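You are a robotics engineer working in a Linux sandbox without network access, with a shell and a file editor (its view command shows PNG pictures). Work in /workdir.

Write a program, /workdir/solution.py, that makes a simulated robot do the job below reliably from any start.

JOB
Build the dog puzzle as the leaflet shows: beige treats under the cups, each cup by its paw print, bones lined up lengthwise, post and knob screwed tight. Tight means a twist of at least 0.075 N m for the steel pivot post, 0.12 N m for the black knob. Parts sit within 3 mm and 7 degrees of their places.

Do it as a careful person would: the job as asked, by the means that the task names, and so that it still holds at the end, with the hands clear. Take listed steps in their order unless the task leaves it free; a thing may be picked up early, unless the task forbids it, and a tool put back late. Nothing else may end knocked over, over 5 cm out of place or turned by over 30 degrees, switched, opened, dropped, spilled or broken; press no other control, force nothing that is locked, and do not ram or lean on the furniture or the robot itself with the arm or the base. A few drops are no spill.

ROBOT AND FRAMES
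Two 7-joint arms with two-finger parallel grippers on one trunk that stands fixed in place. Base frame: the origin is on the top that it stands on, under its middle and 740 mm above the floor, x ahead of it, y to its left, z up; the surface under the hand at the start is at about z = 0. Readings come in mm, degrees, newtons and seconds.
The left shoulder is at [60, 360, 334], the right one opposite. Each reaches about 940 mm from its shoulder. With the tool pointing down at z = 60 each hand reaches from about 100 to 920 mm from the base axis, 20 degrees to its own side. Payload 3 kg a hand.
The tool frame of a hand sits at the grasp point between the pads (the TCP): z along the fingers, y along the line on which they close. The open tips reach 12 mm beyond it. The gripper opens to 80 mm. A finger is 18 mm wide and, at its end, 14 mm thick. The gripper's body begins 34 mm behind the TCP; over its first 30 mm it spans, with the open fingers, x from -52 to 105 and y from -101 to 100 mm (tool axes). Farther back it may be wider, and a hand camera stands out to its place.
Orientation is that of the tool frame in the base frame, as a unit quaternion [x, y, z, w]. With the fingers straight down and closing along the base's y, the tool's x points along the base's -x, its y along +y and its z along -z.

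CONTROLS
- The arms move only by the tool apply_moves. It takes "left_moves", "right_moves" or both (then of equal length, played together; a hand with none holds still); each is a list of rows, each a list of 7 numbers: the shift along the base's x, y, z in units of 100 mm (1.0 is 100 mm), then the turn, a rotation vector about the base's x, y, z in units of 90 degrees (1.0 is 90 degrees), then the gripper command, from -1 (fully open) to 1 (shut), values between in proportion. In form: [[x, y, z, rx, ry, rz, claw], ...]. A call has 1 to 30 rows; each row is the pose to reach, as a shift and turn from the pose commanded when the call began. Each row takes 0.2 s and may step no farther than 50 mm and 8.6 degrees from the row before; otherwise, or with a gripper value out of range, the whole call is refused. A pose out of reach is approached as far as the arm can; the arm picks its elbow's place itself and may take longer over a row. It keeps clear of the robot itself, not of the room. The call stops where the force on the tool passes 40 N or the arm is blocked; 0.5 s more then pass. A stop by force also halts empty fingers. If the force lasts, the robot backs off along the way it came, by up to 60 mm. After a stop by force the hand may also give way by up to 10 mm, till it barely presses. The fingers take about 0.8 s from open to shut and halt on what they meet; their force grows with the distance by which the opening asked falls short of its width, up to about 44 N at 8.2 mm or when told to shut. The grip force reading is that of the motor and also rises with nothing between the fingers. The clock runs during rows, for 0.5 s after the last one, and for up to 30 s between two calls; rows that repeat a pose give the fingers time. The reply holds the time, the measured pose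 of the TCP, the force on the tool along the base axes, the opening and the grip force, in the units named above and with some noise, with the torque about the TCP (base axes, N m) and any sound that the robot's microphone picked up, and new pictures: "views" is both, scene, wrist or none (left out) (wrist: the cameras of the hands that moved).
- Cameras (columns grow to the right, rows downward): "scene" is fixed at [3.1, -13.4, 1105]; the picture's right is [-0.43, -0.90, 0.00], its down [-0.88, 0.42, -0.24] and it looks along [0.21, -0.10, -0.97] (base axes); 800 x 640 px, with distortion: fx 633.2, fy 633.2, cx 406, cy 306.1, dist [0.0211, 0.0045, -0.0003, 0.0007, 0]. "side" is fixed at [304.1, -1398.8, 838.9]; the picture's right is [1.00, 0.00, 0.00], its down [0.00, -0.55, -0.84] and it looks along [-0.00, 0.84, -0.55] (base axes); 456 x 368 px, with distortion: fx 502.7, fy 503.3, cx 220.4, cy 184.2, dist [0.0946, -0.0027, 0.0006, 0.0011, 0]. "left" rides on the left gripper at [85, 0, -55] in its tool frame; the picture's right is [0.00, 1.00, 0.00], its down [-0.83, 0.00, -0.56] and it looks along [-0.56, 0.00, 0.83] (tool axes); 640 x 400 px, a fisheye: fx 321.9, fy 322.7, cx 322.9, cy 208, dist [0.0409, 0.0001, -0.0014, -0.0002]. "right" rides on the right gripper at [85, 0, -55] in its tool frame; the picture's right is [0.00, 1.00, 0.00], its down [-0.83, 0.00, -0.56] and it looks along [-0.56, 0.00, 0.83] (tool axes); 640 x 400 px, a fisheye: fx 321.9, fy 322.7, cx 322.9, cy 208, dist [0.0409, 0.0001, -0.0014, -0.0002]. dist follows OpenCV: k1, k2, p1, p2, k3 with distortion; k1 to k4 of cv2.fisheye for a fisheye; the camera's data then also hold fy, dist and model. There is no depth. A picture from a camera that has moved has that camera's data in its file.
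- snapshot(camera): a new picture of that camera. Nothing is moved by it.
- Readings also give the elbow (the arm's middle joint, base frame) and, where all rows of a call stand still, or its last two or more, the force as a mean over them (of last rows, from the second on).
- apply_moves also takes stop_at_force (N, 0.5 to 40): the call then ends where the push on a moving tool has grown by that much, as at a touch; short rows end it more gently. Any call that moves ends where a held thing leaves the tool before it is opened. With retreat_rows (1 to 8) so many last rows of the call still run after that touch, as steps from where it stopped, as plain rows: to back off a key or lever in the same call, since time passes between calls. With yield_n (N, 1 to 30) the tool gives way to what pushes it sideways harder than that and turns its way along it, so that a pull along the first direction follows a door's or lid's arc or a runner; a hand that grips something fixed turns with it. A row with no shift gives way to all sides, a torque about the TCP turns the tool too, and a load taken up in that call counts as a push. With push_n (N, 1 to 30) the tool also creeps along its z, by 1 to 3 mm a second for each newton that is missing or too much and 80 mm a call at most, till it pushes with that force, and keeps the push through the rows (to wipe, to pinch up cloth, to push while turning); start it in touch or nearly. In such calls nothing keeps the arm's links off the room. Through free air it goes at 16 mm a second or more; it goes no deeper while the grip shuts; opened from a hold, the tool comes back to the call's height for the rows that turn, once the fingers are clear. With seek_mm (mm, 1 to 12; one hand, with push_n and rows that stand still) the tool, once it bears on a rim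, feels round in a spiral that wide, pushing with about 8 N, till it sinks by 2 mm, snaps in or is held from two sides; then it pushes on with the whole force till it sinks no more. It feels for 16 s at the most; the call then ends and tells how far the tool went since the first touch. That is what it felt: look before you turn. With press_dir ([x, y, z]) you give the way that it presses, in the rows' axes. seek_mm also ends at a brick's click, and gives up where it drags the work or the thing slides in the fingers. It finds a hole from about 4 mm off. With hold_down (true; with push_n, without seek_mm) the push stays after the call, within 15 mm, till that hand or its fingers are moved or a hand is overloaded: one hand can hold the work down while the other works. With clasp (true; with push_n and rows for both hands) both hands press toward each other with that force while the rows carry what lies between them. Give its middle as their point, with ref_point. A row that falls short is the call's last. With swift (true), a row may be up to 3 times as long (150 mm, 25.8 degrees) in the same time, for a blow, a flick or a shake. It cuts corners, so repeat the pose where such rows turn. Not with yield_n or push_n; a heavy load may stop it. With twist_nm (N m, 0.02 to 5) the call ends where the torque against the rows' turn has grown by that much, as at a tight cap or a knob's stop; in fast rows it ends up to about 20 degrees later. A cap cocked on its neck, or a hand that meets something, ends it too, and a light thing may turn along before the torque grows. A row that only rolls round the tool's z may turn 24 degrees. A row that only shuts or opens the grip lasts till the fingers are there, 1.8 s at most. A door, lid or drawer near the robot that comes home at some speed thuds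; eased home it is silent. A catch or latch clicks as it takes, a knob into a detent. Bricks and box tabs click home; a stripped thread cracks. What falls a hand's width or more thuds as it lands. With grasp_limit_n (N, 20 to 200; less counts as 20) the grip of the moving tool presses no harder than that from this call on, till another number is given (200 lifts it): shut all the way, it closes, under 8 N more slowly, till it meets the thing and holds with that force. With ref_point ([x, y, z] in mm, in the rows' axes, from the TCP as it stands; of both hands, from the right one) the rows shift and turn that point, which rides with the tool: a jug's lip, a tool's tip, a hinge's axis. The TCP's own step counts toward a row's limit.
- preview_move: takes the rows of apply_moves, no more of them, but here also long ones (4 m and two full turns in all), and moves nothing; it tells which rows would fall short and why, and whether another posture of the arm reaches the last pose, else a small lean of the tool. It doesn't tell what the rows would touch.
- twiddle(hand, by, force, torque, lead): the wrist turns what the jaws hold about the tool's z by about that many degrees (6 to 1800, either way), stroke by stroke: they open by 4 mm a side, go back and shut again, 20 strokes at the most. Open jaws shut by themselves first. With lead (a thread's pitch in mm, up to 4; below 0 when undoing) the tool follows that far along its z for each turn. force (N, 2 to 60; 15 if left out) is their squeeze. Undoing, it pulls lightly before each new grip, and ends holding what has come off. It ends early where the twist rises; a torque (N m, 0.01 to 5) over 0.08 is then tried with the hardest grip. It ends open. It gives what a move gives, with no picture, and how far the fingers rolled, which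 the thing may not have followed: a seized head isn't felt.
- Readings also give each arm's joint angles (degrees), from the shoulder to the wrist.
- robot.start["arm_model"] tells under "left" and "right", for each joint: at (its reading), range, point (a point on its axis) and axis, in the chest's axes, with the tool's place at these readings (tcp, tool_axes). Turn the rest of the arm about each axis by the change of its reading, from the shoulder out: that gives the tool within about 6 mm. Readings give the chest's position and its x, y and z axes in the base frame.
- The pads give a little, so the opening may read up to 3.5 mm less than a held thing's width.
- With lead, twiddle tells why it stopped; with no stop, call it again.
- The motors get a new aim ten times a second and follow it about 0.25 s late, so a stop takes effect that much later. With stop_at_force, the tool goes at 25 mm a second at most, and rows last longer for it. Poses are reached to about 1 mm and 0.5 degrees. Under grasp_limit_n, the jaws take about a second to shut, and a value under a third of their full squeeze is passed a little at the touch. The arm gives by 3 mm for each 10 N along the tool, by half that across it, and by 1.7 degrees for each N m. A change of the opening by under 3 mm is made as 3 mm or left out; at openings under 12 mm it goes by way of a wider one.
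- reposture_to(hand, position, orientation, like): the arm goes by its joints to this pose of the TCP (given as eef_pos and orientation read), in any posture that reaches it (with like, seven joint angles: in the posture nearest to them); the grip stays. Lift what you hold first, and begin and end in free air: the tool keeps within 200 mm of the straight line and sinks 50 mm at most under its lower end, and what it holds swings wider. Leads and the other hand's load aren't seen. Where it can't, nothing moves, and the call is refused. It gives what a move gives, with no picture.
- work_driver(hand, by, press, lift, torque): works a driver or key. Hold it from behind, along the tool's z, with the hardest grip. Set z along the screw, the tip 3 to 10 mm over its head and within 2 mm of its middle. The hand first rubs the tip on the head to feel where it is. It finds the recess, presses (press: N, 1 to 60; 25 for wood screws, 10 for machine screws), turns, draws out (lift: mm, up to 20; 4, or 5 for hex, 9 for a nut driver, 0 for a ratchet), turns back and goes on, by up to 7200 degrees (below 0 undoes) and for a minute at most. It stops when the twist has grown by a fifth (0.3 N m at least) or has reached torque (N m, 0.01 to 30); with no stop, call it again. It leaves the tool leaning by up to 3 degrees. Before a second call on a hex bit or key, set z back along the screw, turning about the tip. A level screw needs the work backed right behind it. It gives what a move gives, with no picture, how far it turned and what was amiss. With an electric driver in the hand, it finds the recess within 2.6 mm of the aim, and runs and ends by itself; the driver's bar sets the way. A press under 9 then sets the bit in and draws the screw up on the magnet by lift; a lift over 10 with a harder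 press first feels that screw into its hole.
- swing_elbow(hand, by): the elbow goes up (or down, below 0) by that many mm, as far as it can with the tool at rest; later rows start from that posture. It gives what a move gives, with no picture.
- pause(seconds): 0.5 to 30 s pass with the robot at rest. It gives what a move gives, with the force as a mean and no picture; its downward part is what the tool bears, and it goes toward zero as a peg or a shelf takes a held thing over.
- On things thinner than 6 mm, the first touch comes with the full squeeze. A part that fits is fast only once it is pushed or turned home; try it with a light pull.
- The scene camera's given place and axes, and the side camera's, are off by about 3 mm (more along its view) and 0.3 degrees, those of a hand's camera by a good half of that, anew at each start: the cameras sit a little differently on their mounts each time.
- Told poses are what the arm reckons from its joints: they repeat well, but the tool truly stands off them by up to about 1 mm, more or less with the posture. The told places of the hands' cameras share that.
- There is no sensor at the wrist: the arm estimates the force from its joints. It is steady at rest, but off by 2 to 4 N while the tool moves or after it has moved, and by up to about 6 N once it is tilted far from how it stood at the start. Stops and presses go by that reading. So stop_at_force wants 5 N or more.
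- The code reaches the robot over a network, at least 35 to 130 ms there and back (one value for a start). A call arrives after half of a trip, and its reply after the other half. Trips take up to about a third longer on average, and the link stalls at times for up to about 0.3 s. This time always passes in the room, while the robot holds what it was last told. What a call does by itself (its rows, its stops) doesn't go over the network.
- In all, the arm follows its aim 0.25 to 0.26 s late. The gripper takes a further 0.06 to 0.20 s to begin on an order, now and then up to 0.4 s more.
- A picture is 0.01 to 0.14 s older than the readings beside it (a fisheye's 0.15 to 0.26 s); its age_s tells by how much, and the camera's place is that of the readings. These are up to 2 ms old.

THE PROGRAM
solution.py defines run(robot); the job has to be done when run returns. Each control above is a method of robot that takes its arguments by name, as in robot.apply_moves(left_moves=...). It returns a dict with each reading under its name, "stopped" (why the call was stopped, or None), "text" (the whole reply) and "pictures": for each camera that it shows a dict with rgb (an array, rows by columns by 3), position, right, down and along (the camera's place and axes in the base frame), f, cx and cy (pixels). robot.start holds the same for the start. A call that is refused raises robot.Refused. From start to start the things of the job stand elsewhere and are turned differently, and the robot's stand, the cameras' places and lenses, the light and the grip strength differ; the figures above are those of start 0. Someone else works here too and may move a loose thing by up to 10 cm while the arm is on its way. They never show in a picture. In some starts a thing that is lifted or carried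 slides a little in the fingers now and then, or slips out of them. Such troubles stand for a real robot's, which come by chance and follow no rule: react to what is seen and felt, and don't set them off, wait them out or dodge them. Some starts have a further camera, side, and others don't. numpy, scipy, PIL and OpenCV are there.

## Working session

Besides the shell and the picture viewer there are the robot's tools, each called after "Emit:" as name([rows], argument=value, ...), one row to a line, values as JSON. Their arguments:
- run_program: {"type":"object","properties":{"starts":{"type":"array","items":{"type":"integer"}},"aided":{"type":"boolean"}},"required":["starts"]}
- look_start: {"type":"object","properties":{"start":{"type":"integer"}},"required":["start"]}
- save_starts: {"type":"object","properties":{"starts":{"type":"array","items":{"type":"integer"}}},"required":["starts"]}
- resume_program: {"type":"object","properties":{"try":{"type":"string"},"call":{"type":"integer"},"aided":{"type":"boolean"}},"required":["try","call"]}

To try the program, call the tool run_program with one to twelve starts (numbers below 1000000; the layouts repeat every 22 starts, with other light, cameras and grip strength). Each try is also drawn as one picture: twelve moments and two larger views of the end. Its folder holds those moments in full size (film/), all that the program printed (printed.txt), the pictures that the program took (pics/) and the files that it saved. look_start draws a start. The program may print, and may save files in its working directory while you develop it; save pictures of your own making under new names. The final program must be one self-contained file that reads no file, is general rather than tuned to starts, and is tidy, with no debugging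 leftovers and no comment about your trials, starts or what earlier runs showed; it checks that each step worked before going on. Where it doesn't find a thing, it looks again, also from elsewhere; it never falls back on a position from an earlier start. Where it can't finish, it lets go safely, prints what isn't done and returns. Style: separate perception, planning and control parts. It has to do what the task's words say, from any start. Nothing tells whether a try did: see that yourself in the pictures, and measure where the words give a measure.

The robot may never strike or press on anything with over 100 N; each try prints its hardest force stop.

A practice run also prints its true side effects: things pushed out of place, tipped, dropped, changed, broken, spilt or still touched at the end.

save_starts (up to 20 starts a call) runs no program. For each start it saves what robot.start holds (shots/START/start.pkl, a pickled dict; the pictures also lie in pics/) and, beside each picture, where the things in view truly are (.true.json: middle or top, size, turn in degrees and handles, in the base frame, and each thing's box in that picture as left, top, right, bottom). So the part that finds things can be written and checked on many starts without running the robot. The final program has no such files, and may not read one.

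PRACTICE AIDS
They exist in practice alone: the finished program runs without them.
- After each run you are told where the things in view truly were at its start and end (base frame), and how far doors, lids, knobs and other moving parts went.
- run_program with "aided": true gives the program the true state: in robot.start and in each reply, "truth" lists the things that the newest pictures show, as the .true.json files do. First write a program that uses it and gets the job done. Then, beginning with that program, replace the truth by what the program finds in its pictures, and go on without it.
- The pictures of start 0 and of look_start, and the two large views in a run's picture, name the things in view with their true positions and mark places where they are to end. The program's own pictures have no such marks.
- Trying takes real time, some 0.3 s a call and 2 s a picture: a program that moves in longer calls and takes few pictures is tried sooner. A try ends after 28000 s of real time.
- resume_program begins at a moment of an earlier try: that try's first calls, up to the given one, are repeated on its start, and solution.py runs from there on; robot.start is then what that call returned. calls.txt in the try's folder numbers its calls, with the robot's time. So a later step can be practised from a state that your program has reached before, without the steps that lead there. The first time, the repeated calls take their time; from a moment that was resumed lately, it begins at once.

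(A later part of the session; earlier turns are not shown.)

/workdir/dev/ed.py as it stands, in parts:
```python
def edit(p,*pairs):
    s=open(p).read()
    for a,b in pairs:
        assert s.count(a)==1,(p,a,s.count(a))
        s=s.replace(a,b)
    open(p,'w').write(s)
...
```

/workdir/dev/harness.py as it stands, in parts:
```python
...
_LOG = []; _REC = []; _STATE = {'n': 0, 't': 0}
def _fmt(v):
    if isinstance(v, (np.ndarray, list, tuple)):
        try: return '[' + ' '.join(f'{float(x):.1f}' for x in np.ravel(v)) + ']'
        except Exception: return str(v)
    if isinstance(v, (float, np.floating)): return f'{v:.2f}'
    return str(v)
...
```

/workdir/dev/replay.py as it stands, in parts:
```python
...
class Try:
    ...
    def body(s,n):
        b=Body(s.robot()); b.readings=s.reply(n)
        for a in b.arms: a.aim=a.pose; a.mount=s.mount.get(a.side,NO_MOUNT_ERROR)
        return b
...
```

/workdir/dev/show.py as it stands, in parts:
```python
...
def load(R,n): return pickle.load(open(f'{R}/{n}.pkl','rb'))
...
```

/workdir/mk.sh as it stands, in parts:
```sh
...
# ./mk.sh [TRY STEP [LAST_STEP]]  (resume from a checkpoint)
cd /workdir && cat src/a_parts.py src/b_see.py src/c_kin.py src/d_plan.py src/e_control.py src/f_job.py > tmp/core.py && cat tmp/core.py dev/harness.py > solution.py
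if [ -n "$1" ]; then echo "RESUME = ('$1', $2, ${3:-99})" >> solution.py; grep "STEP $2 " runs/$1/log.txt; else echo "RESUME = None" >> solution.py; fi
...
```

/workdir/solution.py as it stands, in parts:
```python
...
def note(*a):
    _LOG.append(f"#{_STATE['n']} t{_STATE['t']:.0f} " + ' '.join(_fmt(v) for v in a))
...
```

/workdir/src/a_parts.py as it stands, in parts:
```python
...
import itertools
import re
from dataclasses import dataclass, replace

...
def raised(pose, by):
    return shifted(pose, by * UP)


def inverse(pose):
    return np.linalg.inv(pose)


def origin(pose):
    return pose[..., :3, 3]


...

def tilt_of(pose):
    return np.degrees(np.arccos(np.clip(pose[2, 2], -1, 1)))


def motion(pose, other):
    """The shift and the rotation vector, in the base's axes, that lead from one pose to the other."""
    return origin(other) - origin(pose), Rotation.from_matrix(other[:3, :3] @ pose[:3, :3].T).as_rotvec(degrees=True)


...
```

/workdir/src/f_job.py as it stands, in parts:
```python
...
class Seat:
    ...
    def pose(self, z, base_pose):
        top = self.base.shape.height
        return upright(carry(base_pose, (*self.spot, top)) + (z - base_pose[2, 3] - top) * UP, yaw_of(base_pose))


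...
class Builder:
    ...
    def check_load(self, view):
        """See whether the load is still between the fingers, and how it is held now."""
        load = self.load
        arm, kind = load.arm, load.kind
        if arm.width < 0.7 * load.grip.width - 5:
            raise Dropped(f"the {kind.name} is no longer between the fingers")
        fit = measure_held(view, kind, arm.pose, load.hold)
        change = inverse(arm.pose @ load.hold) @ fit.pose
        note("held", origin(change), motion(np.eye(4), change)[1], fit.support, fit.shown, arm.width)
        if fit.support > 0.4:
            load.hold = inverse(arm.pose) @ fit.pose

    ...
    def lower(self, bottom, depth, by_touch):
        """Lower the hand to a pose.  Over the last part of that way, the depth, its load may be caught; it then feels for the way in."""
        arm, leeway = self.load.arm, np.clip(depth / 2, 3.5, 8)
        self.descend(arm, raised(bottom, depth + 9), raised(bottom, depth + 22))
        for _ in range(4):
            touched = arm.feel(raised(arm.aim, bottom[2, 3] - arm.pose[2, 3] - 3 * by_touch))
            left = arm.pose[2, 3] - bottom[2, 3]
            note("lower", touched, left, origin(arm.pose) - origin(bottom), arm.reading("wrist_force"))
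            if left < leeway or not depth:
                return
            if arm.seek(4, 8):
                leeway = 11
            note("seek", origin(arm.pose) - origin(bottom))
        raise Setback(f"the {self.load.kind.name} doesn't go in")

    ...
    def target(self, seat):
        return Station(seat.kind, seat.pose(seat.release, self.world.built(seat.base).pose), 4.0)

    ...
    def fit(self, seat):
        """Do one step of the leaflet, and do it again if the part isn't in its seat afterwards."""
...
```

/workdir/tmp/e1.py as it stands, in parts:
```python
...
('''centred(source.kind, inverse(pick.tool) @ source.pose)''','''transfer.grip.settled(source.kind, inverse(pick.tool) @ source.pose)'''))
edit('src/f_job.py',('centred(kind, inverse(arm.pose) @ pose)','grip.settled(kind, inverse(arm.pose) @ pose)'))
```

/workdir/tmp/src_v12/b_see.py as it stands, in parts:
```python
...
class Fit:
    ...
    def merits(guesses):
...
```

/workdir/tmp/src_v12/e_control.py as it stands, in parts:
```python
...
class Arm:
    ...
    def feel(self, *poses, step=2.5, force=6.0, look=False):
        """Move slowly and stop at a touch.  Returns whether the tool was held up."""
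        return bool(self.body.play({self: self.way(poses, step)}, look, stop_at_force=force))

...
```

```bash
cd /workdir && sed -n '1,/^class World/p' src/b_see.py
```

```text
# =============================================================================
# Perception
# =============================================================================

TABLE_CHROMA = np.array([-0.13, -0.22])     # of the blue table in white light
GREY_CHROMA = np.array([0.05, 0.06])        # of the white, grey and black parts
TABLE_AREA = np.array([(-40.0, -800.0), (740.0, 800.0)])
OPPONENT = np.array([[1 / 3, 1 / 3, 1 / 3], [0.707, -0.707, 0], [0.408, 0.408, -0.816]], np.float32).T
NO_MOUNT_ERROR = np.zeros(6)
FAR = 3000.0


def sample(image, pixels):
    """The image's values at these (column, row) places; 0 outside it."""
    flat = np.asarray(pixels, np.float32).reshape(-1, 2)
    rows = -(-len(flat) // 1024)
    grid = np.resize(flat, (max(rows, 1), 1024, 2))
    values = cv2.remap(image, grid, None, cv2.INTER_LINEAR)
    return values.reshape(-1, *image.shape[2:])[:len(flat)].reshape(*np.shape(pixels)[:-1], *image.shape[2:])


def within(values, limits, softness):
    """1 inside the limits, falling softly to 0 outside them."""
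    return np.clip(np.minimum(values - limits[0], limits[1] - values) / softness + 0.5, 0, 1)


def vividness(level):
    """The share of its saturation that a colour with this pixel level keeps in a picture."""
    return np.maximum(1 - (level / 265) ** 2, 0.33)


class Colours:
    """A picture's hue and saturation, its brightness over that of the table near by, and how like the table each pixel is."""

    def __init__(self, logs, cast, clear):
        vivid = vividness(np.exp(logs[..., 0]))
        chroma = (logs[..., 1:] - cast.astype(np.float32)) / vivid[..., None]
        self.hue = np.degrees(np.arctan2(chroma[..., 1], chroma[..., 0])) % 360
        self.saturation, self.off_grey = length(chroma), length(chroma - GREY_CHROMA)
        self.table = within(length(chroma - TABLE_CHROMA) * np.sqrt(vivid), (-1, 0.14), 0.06).astype(np.float32) * clear
        self.light = self.over_table(logs[..., 0] - np.log(vivid) / 2)
        warmth = self.over_table(logs[..., 2])
        self.bleached = within(vivid, (-1, 0.5), 0.15) * within(self.light, (0.05, 9), 0.1) * within(warmth, (0.035, 0.5), 0.03)

    def over_table(self, image):
        small = cv2.resize(np.dstack([self.table * image, self.table]), None, fx=0.25, fy=0.25, interpolation=cv2.INTER_AREA)
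        sums = (cv2.GaussianBlur(small, (0, 0), 6) + 0.02 * cv2.GaussianBlur(small, (0, 0), 25)
                + 1e-4 * small.mean((0, 1)) + 1e-8 * np.float32([image.mean() - 0.3, 1]))
        return image - cv2.resize(sums[..., 0] / sums[..., 1], image.shape[::-1])

    def likeness(self, tint):
        """For each pixel, how well it agrees with a tint, from 0 to 1."""
        like = within(self.saturation if tint.hue else self.off_grey, tint.saturation, 0.08) * within(self.light, tint.light, 0.25)
        like = like * within(self.hue, tint.hue, 8) if tint.hue else like
        return (np.maximum(like, self.bleached) * (1 - self.table) if tint.pale else like).astype(np.float32)


class View:
    """One picture: its lens, its colours, and how far each pixel sees before a known thing is in the way."""

    def __init__(self, picture, mount=NO_MOUNT_ERROR, cast=None):
        self.told = np.eye(4)
        self.told[:3, :3] = Rotation.from_matrix(
            np.array([picture["right"], picture["down"], picture["along"]]).T).as_matrix()
        self.told[:3, 3] = picture["position"]
        self.remount(mount)
        self.focal = np.array([picture["f"], picture.get("fy", picture["f"])])
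        self.middle = np.array([picture["cx"], picture["cy"]])
        self.bend = np.asarray(picture.get("dist", np.zeros(5)), float)
        self.fisheye = picture.get("model") == "fisheye"
        rgb = np.asarray(picture["rgb"], np.float32)
        self.sharp = cv2.GaussianBlur(rgb, (0, 0), 0.7) @ OPPONENT
        self.logs = np.log(cv2.GaussianBlur(rgb, (0, 0), 1.0) + 6) @ OPPONENT
        self.grain = np.median(self.contrast(self.sharp[::4, 2:], self.sharp[::4, :-2]))
        self.clear = np.zeros(rgb.shape[:2], np.float32)
        self.clear[3:-3, 3:-3] = FAR
        self.cast = cast
        self._colours = None

    def remount(self, mount):
        """Correct the camera's told place by a shift and a turn in its own axes."""
        self.mount = np.array(mount, float)
        self.pose = self.told @ frame(mount[:3], mount[3:])
        self.eye = origin(self.pose)

    def project(self, points):
        local = (points - self.eye) @ self.pose[:3, :3]
        radial = length(local[..., :2]) + 1e-9
        if self.fisheye:
            angle = np.arctan2(radial, local[..., 2])
            spread = angle * np.polyval([*self.bend[::-1], 1], angle ** 2)
        else:
            slope = radial / np.maximum(local[..., 2], 1)
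            spread = slope * np.polyval([self.bend[1], self.bend[0], 1], np.minimum(slope ** 2, 2))
        return local[..., :2] * (spread / radial)[..., None] * self.focal + self.middle

    def scale(self, points):
        """Pixels to a millimetre at these points."""
        return self.focal[0] / length(points - self.eye)

    def screen(self, outline, distance):
        mask = cv2.fillConvexPoly(np.zeros(self.clear.shape, np.uint8), cv2.convexHull(np.rint(outline).astype(np.int32)), 1)
        np.minimum(self.clear, distance, out=self.clear, where=mask > 0)

    def cover(self, points):
        """Rule out what lies behind the solid that these points span."""
        ahead = points[(points - self.eye) @ self.pose[:3, 2] > 1]
        if len(ahead) > 2:
            self.screen(self.project(ahead), length(ahead - self.eye).min() - 15)

    def cover_balls(self, middles, radii):
        for middle, radius in zip(middles, radii):
            if (middle - self.eye) @ self.pose[:3, 2] > radius:
                self.screen(circle(1.1 * radius * self.scale(middle) + 2, 16, self.project(middle)),
                            length(middle - self.eye) - radius)

    def without(self, solids):
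        """This view with what lies behind these solids ruled out."""
        view = copy.copy(self)
        view.clear = self.clear.copy()
        for points in solids:
            view.cover(points)
        return view

    def shows(self, points):
        return sample(self.clear, np.rint(self.project(points))) > length(points - self.eye)

    @staticmethod
    def contrast(one, other):
        level = (one[..., 0] + other[..., 0]) / 2
        return length((one - other) * (1, 1.3, 1.3)) / ((level + 20) * vividness(level))

    def find_cast(self):
        """The camera's colour cast, told from the table in the shade, which fills most of a view from high up."""
        spots = lifted(lattice(np.arange(150, 500, 8), np.arange(-400, 400, 8)), 0)
        logs = sample(self.logs, self.project(spots[self.shows(spots)]))
        logs = logs[logs[:, 0] < np.percentile(logs[:, 0], 70)]
        casts = logs[:, 1:] - TABLE_CHROMA * vividness(np.exp(logs[:, :1]))
        return np.median(casts[casts[:, 1] < np.percentile(casts[:, 1], 70)], 0)

    @property
    def colours(self):
        if self._colours is None:
            self._colours = Colours(self.logs, self.cast, self.clear == FAR)
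        return self._colours

    def plan(self, image, area, z, cell):
        """The image laid out on a level plane (x down the rows), and where that plane is in sight."""
        xs, ys = (np.arange(low, high, cell) for low, high in area.T)
        points = lifted(lattice(xs, ys), z).reshape(len(xs), len(ys), 3)
        seen = self.shows(points)
        return sample(image.astype(np.float32), self.project(points)) * seen, seen

    def find_edges(self, lines, reach):
        """Look across each line element for the nearest strong edge: its pixel, normal, offset and strength."""
        pixels = self.project(lines[:, :3])
        normals = unit(self.project(lines[:, :3] + 0.1 * lines[:, 3:]) - pixels)[:, ::-1] * (1, -1)
        span = np.ceil(np.clip(reach * np.median(self.scale(lines[:, :3])), 2, 24))
        steps = np.arange(-span - 1.5, span + 1.6, 0.5)
        strip = sample(self.sharp, pixels[:, None] + steps[:, None] * normals[:, None])
        slope, steps = self.contrast(strip[:, 4:], strip[:, :-4]), steps[2:-2]
        peaks = (slope[:, 1:-1] >= slope[:, :-2]) & (slope[:, 1:-1] >= slope[:, 2:])
        merit = slope[:, 1:-1] * peaks * np.exp(-0.5 * (steps[1:-1] / span) ** 2)
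        best = merit.argmax(1) + 1
        before, peak, after = (slope[np.arange(len(lines)), best + k] for k in (-1, 0, 1))
        offsets = steps[best] + np.clip(0.25 * (before - after) / np.minimum(before - 2 * peak + after, -1e-9), -1, 1)
        return pixels + offsets[:, None] * normals, normals, offsets, merit.max(1) / max(self.grain, 0.012)

    def visible_edges(self, shape, pose):
        """The edges of a shape that this view can show, in the shape's own axes, and their share of all."""
        lines = shape.edges(carry(inverse(pose), self.eye))
        shown = self.shows(carry(pose, lines[:, :3]))
        return lines[shown], shown.mean()


@dataclass
class Fit:
    pose: np.ndarray
    support: float      # the share of the edges in view that the picture bears out
    shown: float        # the share of the edges that is in view


def align(views, shape, guess, slack, reaches=(3, 2, 1, 1), mount_slack=NO_MOUNT_ERROR):
    """Move a shape till its edges lie on those in the pictures.

    The slack says how far off the guess may be, along and about the shape's own
    axes.  With a mount slack, the views' common mounting error is solved for too.
    """
    sigma = np.r_[slack, mount_slack].astype(float)
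    loose = np.flatnonzero(sigma)
    state, mounts = np.zeros(12), [view.mount for view in views]

    def settle(values):
        if np.any(mount_slack):
            for view, mount in zip(views, mounts):
                view.remount(mount + values[6:])
        return guess @ frame(values[:3], values[3:6])

    def misses(values):
        pose = settle(values)
        return np.concatenate([((view.project(carry(pose, points)) - found) * normals).sum(1)
                               for view, points, found, normals in matches])

    for reach in reaches:
        pose, matches, trust = settle(state), [], []
        for view in views:
            lines, _ = view.visible_edges(shape, pose)
            if len(lines) > 5:
                found, normals, _, strength = view.find_edges(placed_lines(pose, lines), reach)
                matches.append((view, lines[:, :3], found, normals))
                trust.append(np.clip((strength - 1.5) / 6, 0, 1))
        if not matches:
            return Fit(guess, 0.0, 0.0)
        for _ in range(4):
            miss = misses(state)
            slopes = np.stack([(misses(state + 0.01 * np.eye(12)[k]) - miss) / 0.01 for k in loose], 1)
            weights = np.concatenate(trust) / (1 + (miss / max(0.6, 0.3 * reach)) ** 2)
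            normal = slopes.T @ (slopes * weights[:, None]) + np.diag(sigma[loose] ** -2)
            state[loose] -= np.linalg.solve(normal, slopes.T @ (weights * miss) + state[loose] / sigma[loose] ** 2)
    return check_fit(views, shape, settle(state))


def check_fit(views, shape, pose):
    """How well the pictures bear out a shape at this pose."""
    agreeing, shares = [np.zeros(0)], []
    for view in views:
        lines, share = view.visible_edges(shape, pose)
        shares.append(share)
        if len(lines) > 5:
            lines = placed_lines(pose, lines)
            _, _, offsets, strength = view.find_edges(lines, 1)
            agreeing.append((strength > 3) & (abs(offsets) < np.maximum(1.0, 0.6 * view.scale(lines[:, :3]))))
    agreeing = np.concatenate(agreeing)
    return Fit(pose, agreeing.sum() / max(len(agreeing), 12), float(np.mean(shares)))


def spot(view, like, kind, area, foot, most):
    """Poses in the area at which a patch of the kind's colour has the kind's outline, the best first."""
    shape = kind.shape
    cell = 1.5 if shape.radius < 40 else 3.0
    area = area + np.array([[-1], [1]]) * (shape.radius + 10)
    like, seen = view.plan(like, area, foot + shape.level, cell)
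    stride = int(np.ceil(shape.radius / 12 / cell))
    seeds = np.argwhere(cv2.GaussianBlur(like, (0, 0), 8 / cell)[::stride, ::stride] > 0.15) * stride * cell + area[0]
    layers = np.dstack([like, seen.astype(np.float32)])

    def merits(guesses):
        turn = np.exp(1j * np.radians(guesses[:, 2:]))
        means = []
        for points in (shape.face, shape.halo):
            spots = turn * (points @ (1, 1j)) + ((guesses[:, :2] - area[0]) @ (1, 1j))[:, None]
            means.append(sample(layers, np.stack([spots.imag, spots.real], -1) / cell).mean(1).T)
        (face, face_seen), (halo, halo_seen) = means
        return face / np.maximum(face_seen, 0.75) - (halo + 0.3 * (1 - halo_seen))

    if not len(seeds):
        return []
    yaws = np.arange(0, shape.period, 10) if shape.period else [0]
    guesses = np.vstack([lifted(seeds, yaw) for yaw in yaws])
    scores = np.concatenate([merits(chunk) for chunk in np.array_split(guesses, 1 + len(guesses) // 2000)])
    nudges = lattice((-1, 0, 1), (-1, 0, 1), (-1, 0, 1) if shape.period else (0,))
    found = []
    while len(found) < most and scores.max() > 0.2:
        best = guesses[scores.argmax()]
        for step in (3, 3, 2, 1, 1):
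            trials = best + step * nudges
            best = trials[merits(trials).argmax()]
        found.append(Part(kind, upright((best[0], best[1], foot), best[2]), merits(best[None])[0]))
        scores[scores.argmax()] = 0
        scores[length(guesses[:, :2] - best[:2]) < 1.5 * shape.radius] = 0
    return found


def match_silhouette(view, like, shape, pose, reach):
    """Slide a convex part over its support till its silhouette covers the like pixels best.  Returns the merit and the pose."""
    rings = view.project(carry(pose, shape.rings))
    middle = carry(pose, shape.height / 2 * UP)
    rim, span = (int(np.clip(size * view.scale(middle), 2, 50)) for size in (5, reach))
    corner = np.floor(rings.min((0, 1))).astype(int) - rim - 2
    size = np.minimum(np.ptp(rings, axis=(0, 1)).astype(int), 400) + 2 * rim + 6
    face = np.zeros(size[::-1], np.uint8)
    for piece in zip(rings, rings[1:]):
        cv2.fillConvexPoly(face, cv2.convexHull(np.rint(8 * (np.vstack(piece) - corner)).astype(np.int32)), 1, shift=3)
    halo = (cv2.distanceTransform(1 - face, cv2.DIST_L2, 3) <= rim + 1) - cv2.dilate(face, np.ones((3, 3)))
    pixels = lattice(*(np.arange(-span, count + span) for count in size[::-1]))[:, ::-1] + corner
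    seen = sample(view.clear, pixels) > length(middle - view.eye)
    layers = [layer.reshape(size[::-1] + 2 * span).astype(np.float32) for layer in (sample(like, pixels) * seen, seen)]
    (inside, inside_seen), (outside, outside_seen) = (
        [cv2.matchTemplate(layer, (mask / mask.sum()).astype(np.float32), cv2.TM_CCORR) for layer in layers] for mask in (face, halo))
    _, merit, _, best = cv2.minMaxLoc(inside / np.maximum(inside_seen, 0.75) - outside - 0.3 * (1 - outside_seen))
    slopes = view.project(middle + np.eye(3)[:2]) - view.project(middle)
    return merit, shifted(pose, (*np.linalg.solve(slopes.T, np.subtract(best, span)), 0))


def hollow(view, part):
    """Whether the middle of a round part's top is clearly darker than the ring round it."""
    middle, ring = (sample(view.logs, view.project(carry(part.pose, lifted(circle(radius), part.kind.shape.height))))
                    for radius in (2.5, 8.7))
    return ring[:, 0].mean() - middle[:, 0].mean() > 0.3


def refine(view, like, part):
    """A rough sighting, bettered by the part's silhouette and then by its edges, and scored by both."""
    kind, shape = part.kind, part.kind.shape
    slack = (5, 5, 2, 0.3, 0.3, 5) if kind is BOARD else (5, 5, 0, 0, 0, 5 if shape.period else 0)
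    guesses = [(part.score, part.pose @ upright((0, 0, 0), turn)) for turn in range(0, 360 if shape.period == 360 else 1, 15)]
    for reach in (45, 15) if kind is BOARD else (10,) if shape.radius < 40 else ():
        guesses = sorted((match_silhouette(view, like, shape, pose, reach) for _, pose in guesses), key=lambda guess: -guess[0])
    fits = [(merit, align([view], shape, pose, slack, (12, 8, 5, 3, 1) if kind is BOARD else (3, 2, 1))) for merit, pose in guesses[:8]]
    merit, fit = max(fits, key=lambda pair: pair[0] * pair[1].support)
    return Part(kind, upright((*origin(fit.pose)[:2], part.pose[2, 3]), yaw_of(fit.pose)), merit * fit.support)


def sight(view, kind, area=TABLE_AREA, foot=0.0):
    """The parts of a kind in this view, found by their colour and borne out by their edges."""
    like = view.colours.likeness(kind.tint)
    parts = [refine(view, like, part) for part in spot(view, like, kind, area, foot, kind.count + (4 if kind.shape.radius < 20 else 1))]
    parts = [part for part in parts if part.score > 0.25
             and (kind.shape.period or kind in CUPS or hollow(view, part) == bool(kind.shape.bore))]
    return sorted(parts, key=lambda part: -part.score)


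def recognise(view, part):
    """A part that its edges alone show to be still about where it was, in a list, which is empty if they don't."""
    fit = align([view], part.kind.shape, part.pose, (4, 4, 0, 0, 0, 4 if part.kind.shape.period else 0), (4, 2, 1))
    return [Part(part.kind, fit.pose, 0.55 * fit.support)] if fit.support > 0.75 and fit.shown > 0.7 else []


def around(pose, reach):
    return origin(pose)[:2] + np.array([[-reach], [reach]])


def overlap(part, other):
    """Whether two sightings claim the same place."""
    return any(a.kind.shape.depth(carry(inverse(a.pose), origin(b.pose))[None])[0] > -5
               for a, b in ((part, other), (other, part)))


def measure_held(view, kind, tool, hold):
    """Where a part is between the fingers.  It may have slid down since it was taken, or swung about the pads."""
    shape = kind.shape
    slack = (0.6, 0.3, 2.5, 0.3, 1.0, 0.5 if shape.period else 0)
    fit = align([view], shape, tool @ hold, slack)
    guesses = [tool @ hold @ frame(-slide * UP) for slide in np.arange(5, min(shape.height - kind.tip_height, 27), 5)]
    guesses += [tool @ frame(turn=(0, swing, 0)) @ hold for swing in (-13, -6, 6, 13)]
    others = [align([view], shape, guess, np.multiply(slack, 1.5)) for guess in guesses if fit.support < 0.68]
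    return max([fit, *others], key=lambda other: other.support + 0.12 * (other is fit))


def measure_base(view, shape, pose):
    """Where the board, or a bone on it, is now.  It may have been pushed or turned a little."""
    slack = (3, 3, 1, 0.2, 0.2, 1.5)
    fit = align([view], shape, pose, slack, (5, 3, 2, 1, 1))
    guesses = [upright((0, 0, 0), turn) for turn in (-14, -6, 6, 14)] + [frame(shift) for shift in lifted(circle(8, 6), 0)]
    others = [align([view], shape, pose @ guess, slack, (5, 3, 2, 1, 1)) for guess in guesses if fit.support < 0.65]
    return max([fit, *others], key=lambda other: other.support + 0.08 * (other is fit))


def calibrate(views, board):
    """Solve for a hand camera's mounting error from views of the board at several turns of the wrist."""
    slack, mount_slack = (5, 5, 0.3, 0.3, 0.3, 3), (2, 2, 3, 0.3, 0.3, 0.3)
    pose = align(views, BARE_BOARD, board, slack, (8, 5, 3), mount_slack).pose
    pose = max((pose, pose @ upright((0, 0, 0), 180)), key=lambda pose: check_fit(views, PRINTED_BOARD, pose).support)
    return align(views, PRINTED_BOARD, pose, slack, (2, 1, 1), mount_slack)


def read_paws(views, board):
    """The cups in the order of the wells, as the colours of the paw prints beside the wells tell."""
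    gaps = np.zeros((len(PAWS), len(CUPS)))
    for view, (k, paw) in itertools.product(views, enumerate(PAWS)):
        pad = carry(board, lifted(circle(2.5, 8, paw + PAW_PAD), BOARD_TOP))
        if view.shows(pad).all():
            hue = np.median(sample(view.colours.hue, view.project(pad)))
            gaps[k] += [abs(wrapped(hue - np.mean(cup.tint.hue))) for cup in CUPS]
    order = min(itertools.permutations(range(len(CUPS))), key=lambda order: gaps[range(len(PAWS)), order].sum())
    return [CUPS[k] for k in order]


def find_surroundings(views, board):
    """The table's extent, and points on the leaflet, which leans back from where the table is lost from sight."""
    cell, area = 5.0, np.array([(150.0, -1000.0), (900.0, 1000.0)])
    xs, ys = (np.arange(low, high, cell) for low, high in area.T)
    table, seen = np.max([view.plan(view.colours.table, area, 0, cell) for view in views], 0)
    bare = cv2.morphologyEx((table > 0.5).astype(np.uint8), cv2.MORPH_OPEN, np.ones((4, 4)))
    far_edge = xs[bare.sum(1) * cell > 200].max(initial=700)
    bare[(seen == 0) & (xs > 450)[:, None]] = 1
    corners = (carry(board, lifted(BARE_BOARD.outline, 0))[:, :2] - area[0]) / cell
    cv2.fillConvexPoly(bare, np.rint(corners[:, ::-1]).astype(np.int32), 1)
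    bare = cv2.morphologyEx(bare, cv2.MORPH_CLOSE, np.ones((21, 21))) > 0
    across = np.flatnonzero(bare[xs < 450].mean(0) > 0.5)
    bare[xs < 450] = True
    foot = np.array([(xs[np.argmin(bare[:, k])] - cell, ys[k]) for k in across[3:-3:2] if not bare[xs < 680, k].all()])
    lean = np.tan(np.radians(28))
    leaflet = [lifted(foot.reshape(-1, 2) + (z * lean, 0), z) for z in np.arange(0, 275, 15)]
    return np.array([(-FAR, ys[across[0]]), (far_edge, ys[across[-1]])]), np.vstack(leaflet)


class World:
```

```bash
cd /workdir && python3 - <<'EOF'
import sys; sys.path.insert(0,'dev')
from ed import edit
edit('src/f_job.py',
('''        change = inverse(arm.pose @ load.hold) @ fit.pose
        note("held", origin(change), motion(np.eye(4), change)[1], fit.support, fit.shown, arm.width)
''','''        note("held", *motion(np.eye(4), inverse(arm.pose @ load.hold) @ fit.pose), fit.support, fit.shown, arm.width)
'''),
('''            touched = arm.feel(raised(arm.aim, bottom[2, 3] - arm.pose[2, 3] - 3 * by_touch))
''','''            arm.feel(raised(arm.aim, bottom[2, 3] - arm.pose[2, 3] - 3 * by_touch))
'''),
('note("lower", touched, left,','note("lower", bool(self.body.readings["stopped"]), left,'))
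EOF
cat > final.sh <<'EOF'
#!/bin/sh
# builds the tidy solution.py: the sources without their note(...) lines, and no harness
cd /workdir && cat src/a_parts.py src/b_see.py src/c_kin.py src/d_plan.py src/e_control.py src/f_job.py | grep -v '^ *note(' > solution.py
python3 dev/lint.py solution.py && wc -l solution.py && md5sum solution.py
EOF
chmod +x final.sh
cat > dev/lint.py <<'EOF'
import ast,sys,re,builtins,symtable
src=open(sys.argv[1]).read(); tree=ast.parse(src)
loads={n.id for n in ast.walk(tree) if isinstance(n,ast.Name) and isinstance(n.ctx,ast.Load)}
attrs={n.attr for n in ast.walk(tree) if isinstance(n,ast.Attribute) and isinstance(n.ctx,ast.Load)}
top=set()
for n in tree.body:
    if isinstance(n,(ast.FunctionDef,ast.ClassDef)): top.add(n.name)
    elif isinstance(n,ast.Assign): top|={m.id for t in n.targets for m in ast.walk(t) if isinstance(m,ast.Name)}
    elif isinstance(n,(ast.Import,ast.ImportFrom)): top|={(a.asname or a.name) for a in n.names}
print('unused top:',sorted(top-loads-{'run'}))
for c in [n for n in tree.body if isinstance(n,ast.ClassDef)]:
    names={m.name for m in c.body if isinstance(m,ast.FunctionDef)}|{m.target.id for m in c.body if isinstance(m,ast.AnnAssign)}|{n.attr for n in ast.walk(c) if isinstance(n,ast.Attribute) and isinstance(n.ctx,ast.Store)}
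    u=[n for n in names if n not in attrs and not n.startswith('__')]
    if u: print('unused in',c.name,u)
for f in [n for n in ast.walk(tree) if isinstance(n,ast.FunctionDef)]:
    st={n.id for n in ast.walk(f) if isinstance(n,ast.Name) and isinstance(n.ctx,ast.Store)}|{a.arg for a in f.args.args}
    ld={n.id for n in ast.walk(f) if isinstance(n,ast.Name) and isinstance(n.ctx,ast.Load)}
    u=st-ld-{'_','self'}
    if u: print('unused local',f.name,u)
def walk(t):
    for s in t.get_symbols():
        if s.is_global() and s.is_referenced() and s.get_name() not in top and not hasattr(builtins,s.get_name()): print('undefined',t.get_name(),s.get_name())
    for c in t.get_children(): walk(c)
walk(symtable.symtable(src,'s','exec'))
print('long lines:',sum(len(l)>140 for l in src.splitlines()),'max',max(map(len,src.splitlines())))
print('suspect words:',re.findall(r'(?i)\b(open\(|pickle|truth|debug|trial|todo|imwrite)',src))
exec(compile(src,'s','exec'),{'__name__':'builtins'})
EOF
./final.sh; awk 'length>140{print FILENAME": "FNR": "length}' solution.py; grep -n -B3 -A1 '^# =====' solution.py | grep -v "====" | head -40
```

```text
unused top: ['re', 'tilt_of']
unused local raked {'target'}
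undefined top paw
undefined top toe
undefined top cup
undefined top kind
undefined top tilt
undefined top side
undefined top x
undefined top y
undefined top z
long lines: 0 max 140
suspect words: ['trial', 'trial', 'trial']
2167 solution.py
5a441bd9fc7d849cadb2d2f6d6244db8  solution.py
14-import numpy as np
15-from scipy.spatial.transform import Rotation
16-
18-# Geometry and the catalogue of parts
20-
--
322-        return carry(self.pose, self.kind.shape.skin)
323-
324-
326-# Perception
328-
--
816-        self.loose += seen
817-
818-
820-# Planning
822-
--
1456-                yield arm, stance
1457-
1458-
1460-# Control
1462-
--
1657-        return "rose to the torque" in (reply["stopped"] or "") + reply["text"], reply["fingers rolled"]
1658-
1659-
1661-# The job
1663-
```

```bash
cd /workdir && python3 - <<'EOF'
import sys; sys.path.insert(0,'dev')
from ed import edit
edit('src/a_parts.py',('import re\n',''),('''def tilt_of(pose):
    return np.degrees(np.arccos(np.clip(pose[2, 2], -1, 1)))


''',''))
edit('src/b_see.py',('''            trials = best + step * nudges
            best = trials[merits(trials).argmax()]''','''            nearby = best + step * nudges
            best = nearby[merits(nearby).argmax()]'''))
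edit('dev/harness.py',('def _fmt(v):','def tilt_of(pose): return np.degrees(np.arccos(np.clip(pose[2, 2], -1, 1)))\ndef _fmt(v):'))
EOF
./final.sh | grep -v "undefined top"; ./mk.sh; cp -r src tmp/src_v13
```

```text
unused top: []
unused local raked {'target'}
long lines: 0 max 140
suspect words: []
2162 solution.py
8d5965ba61e5ac686d446535c1cf5515  solution.py
2177 tmp/core.py
```

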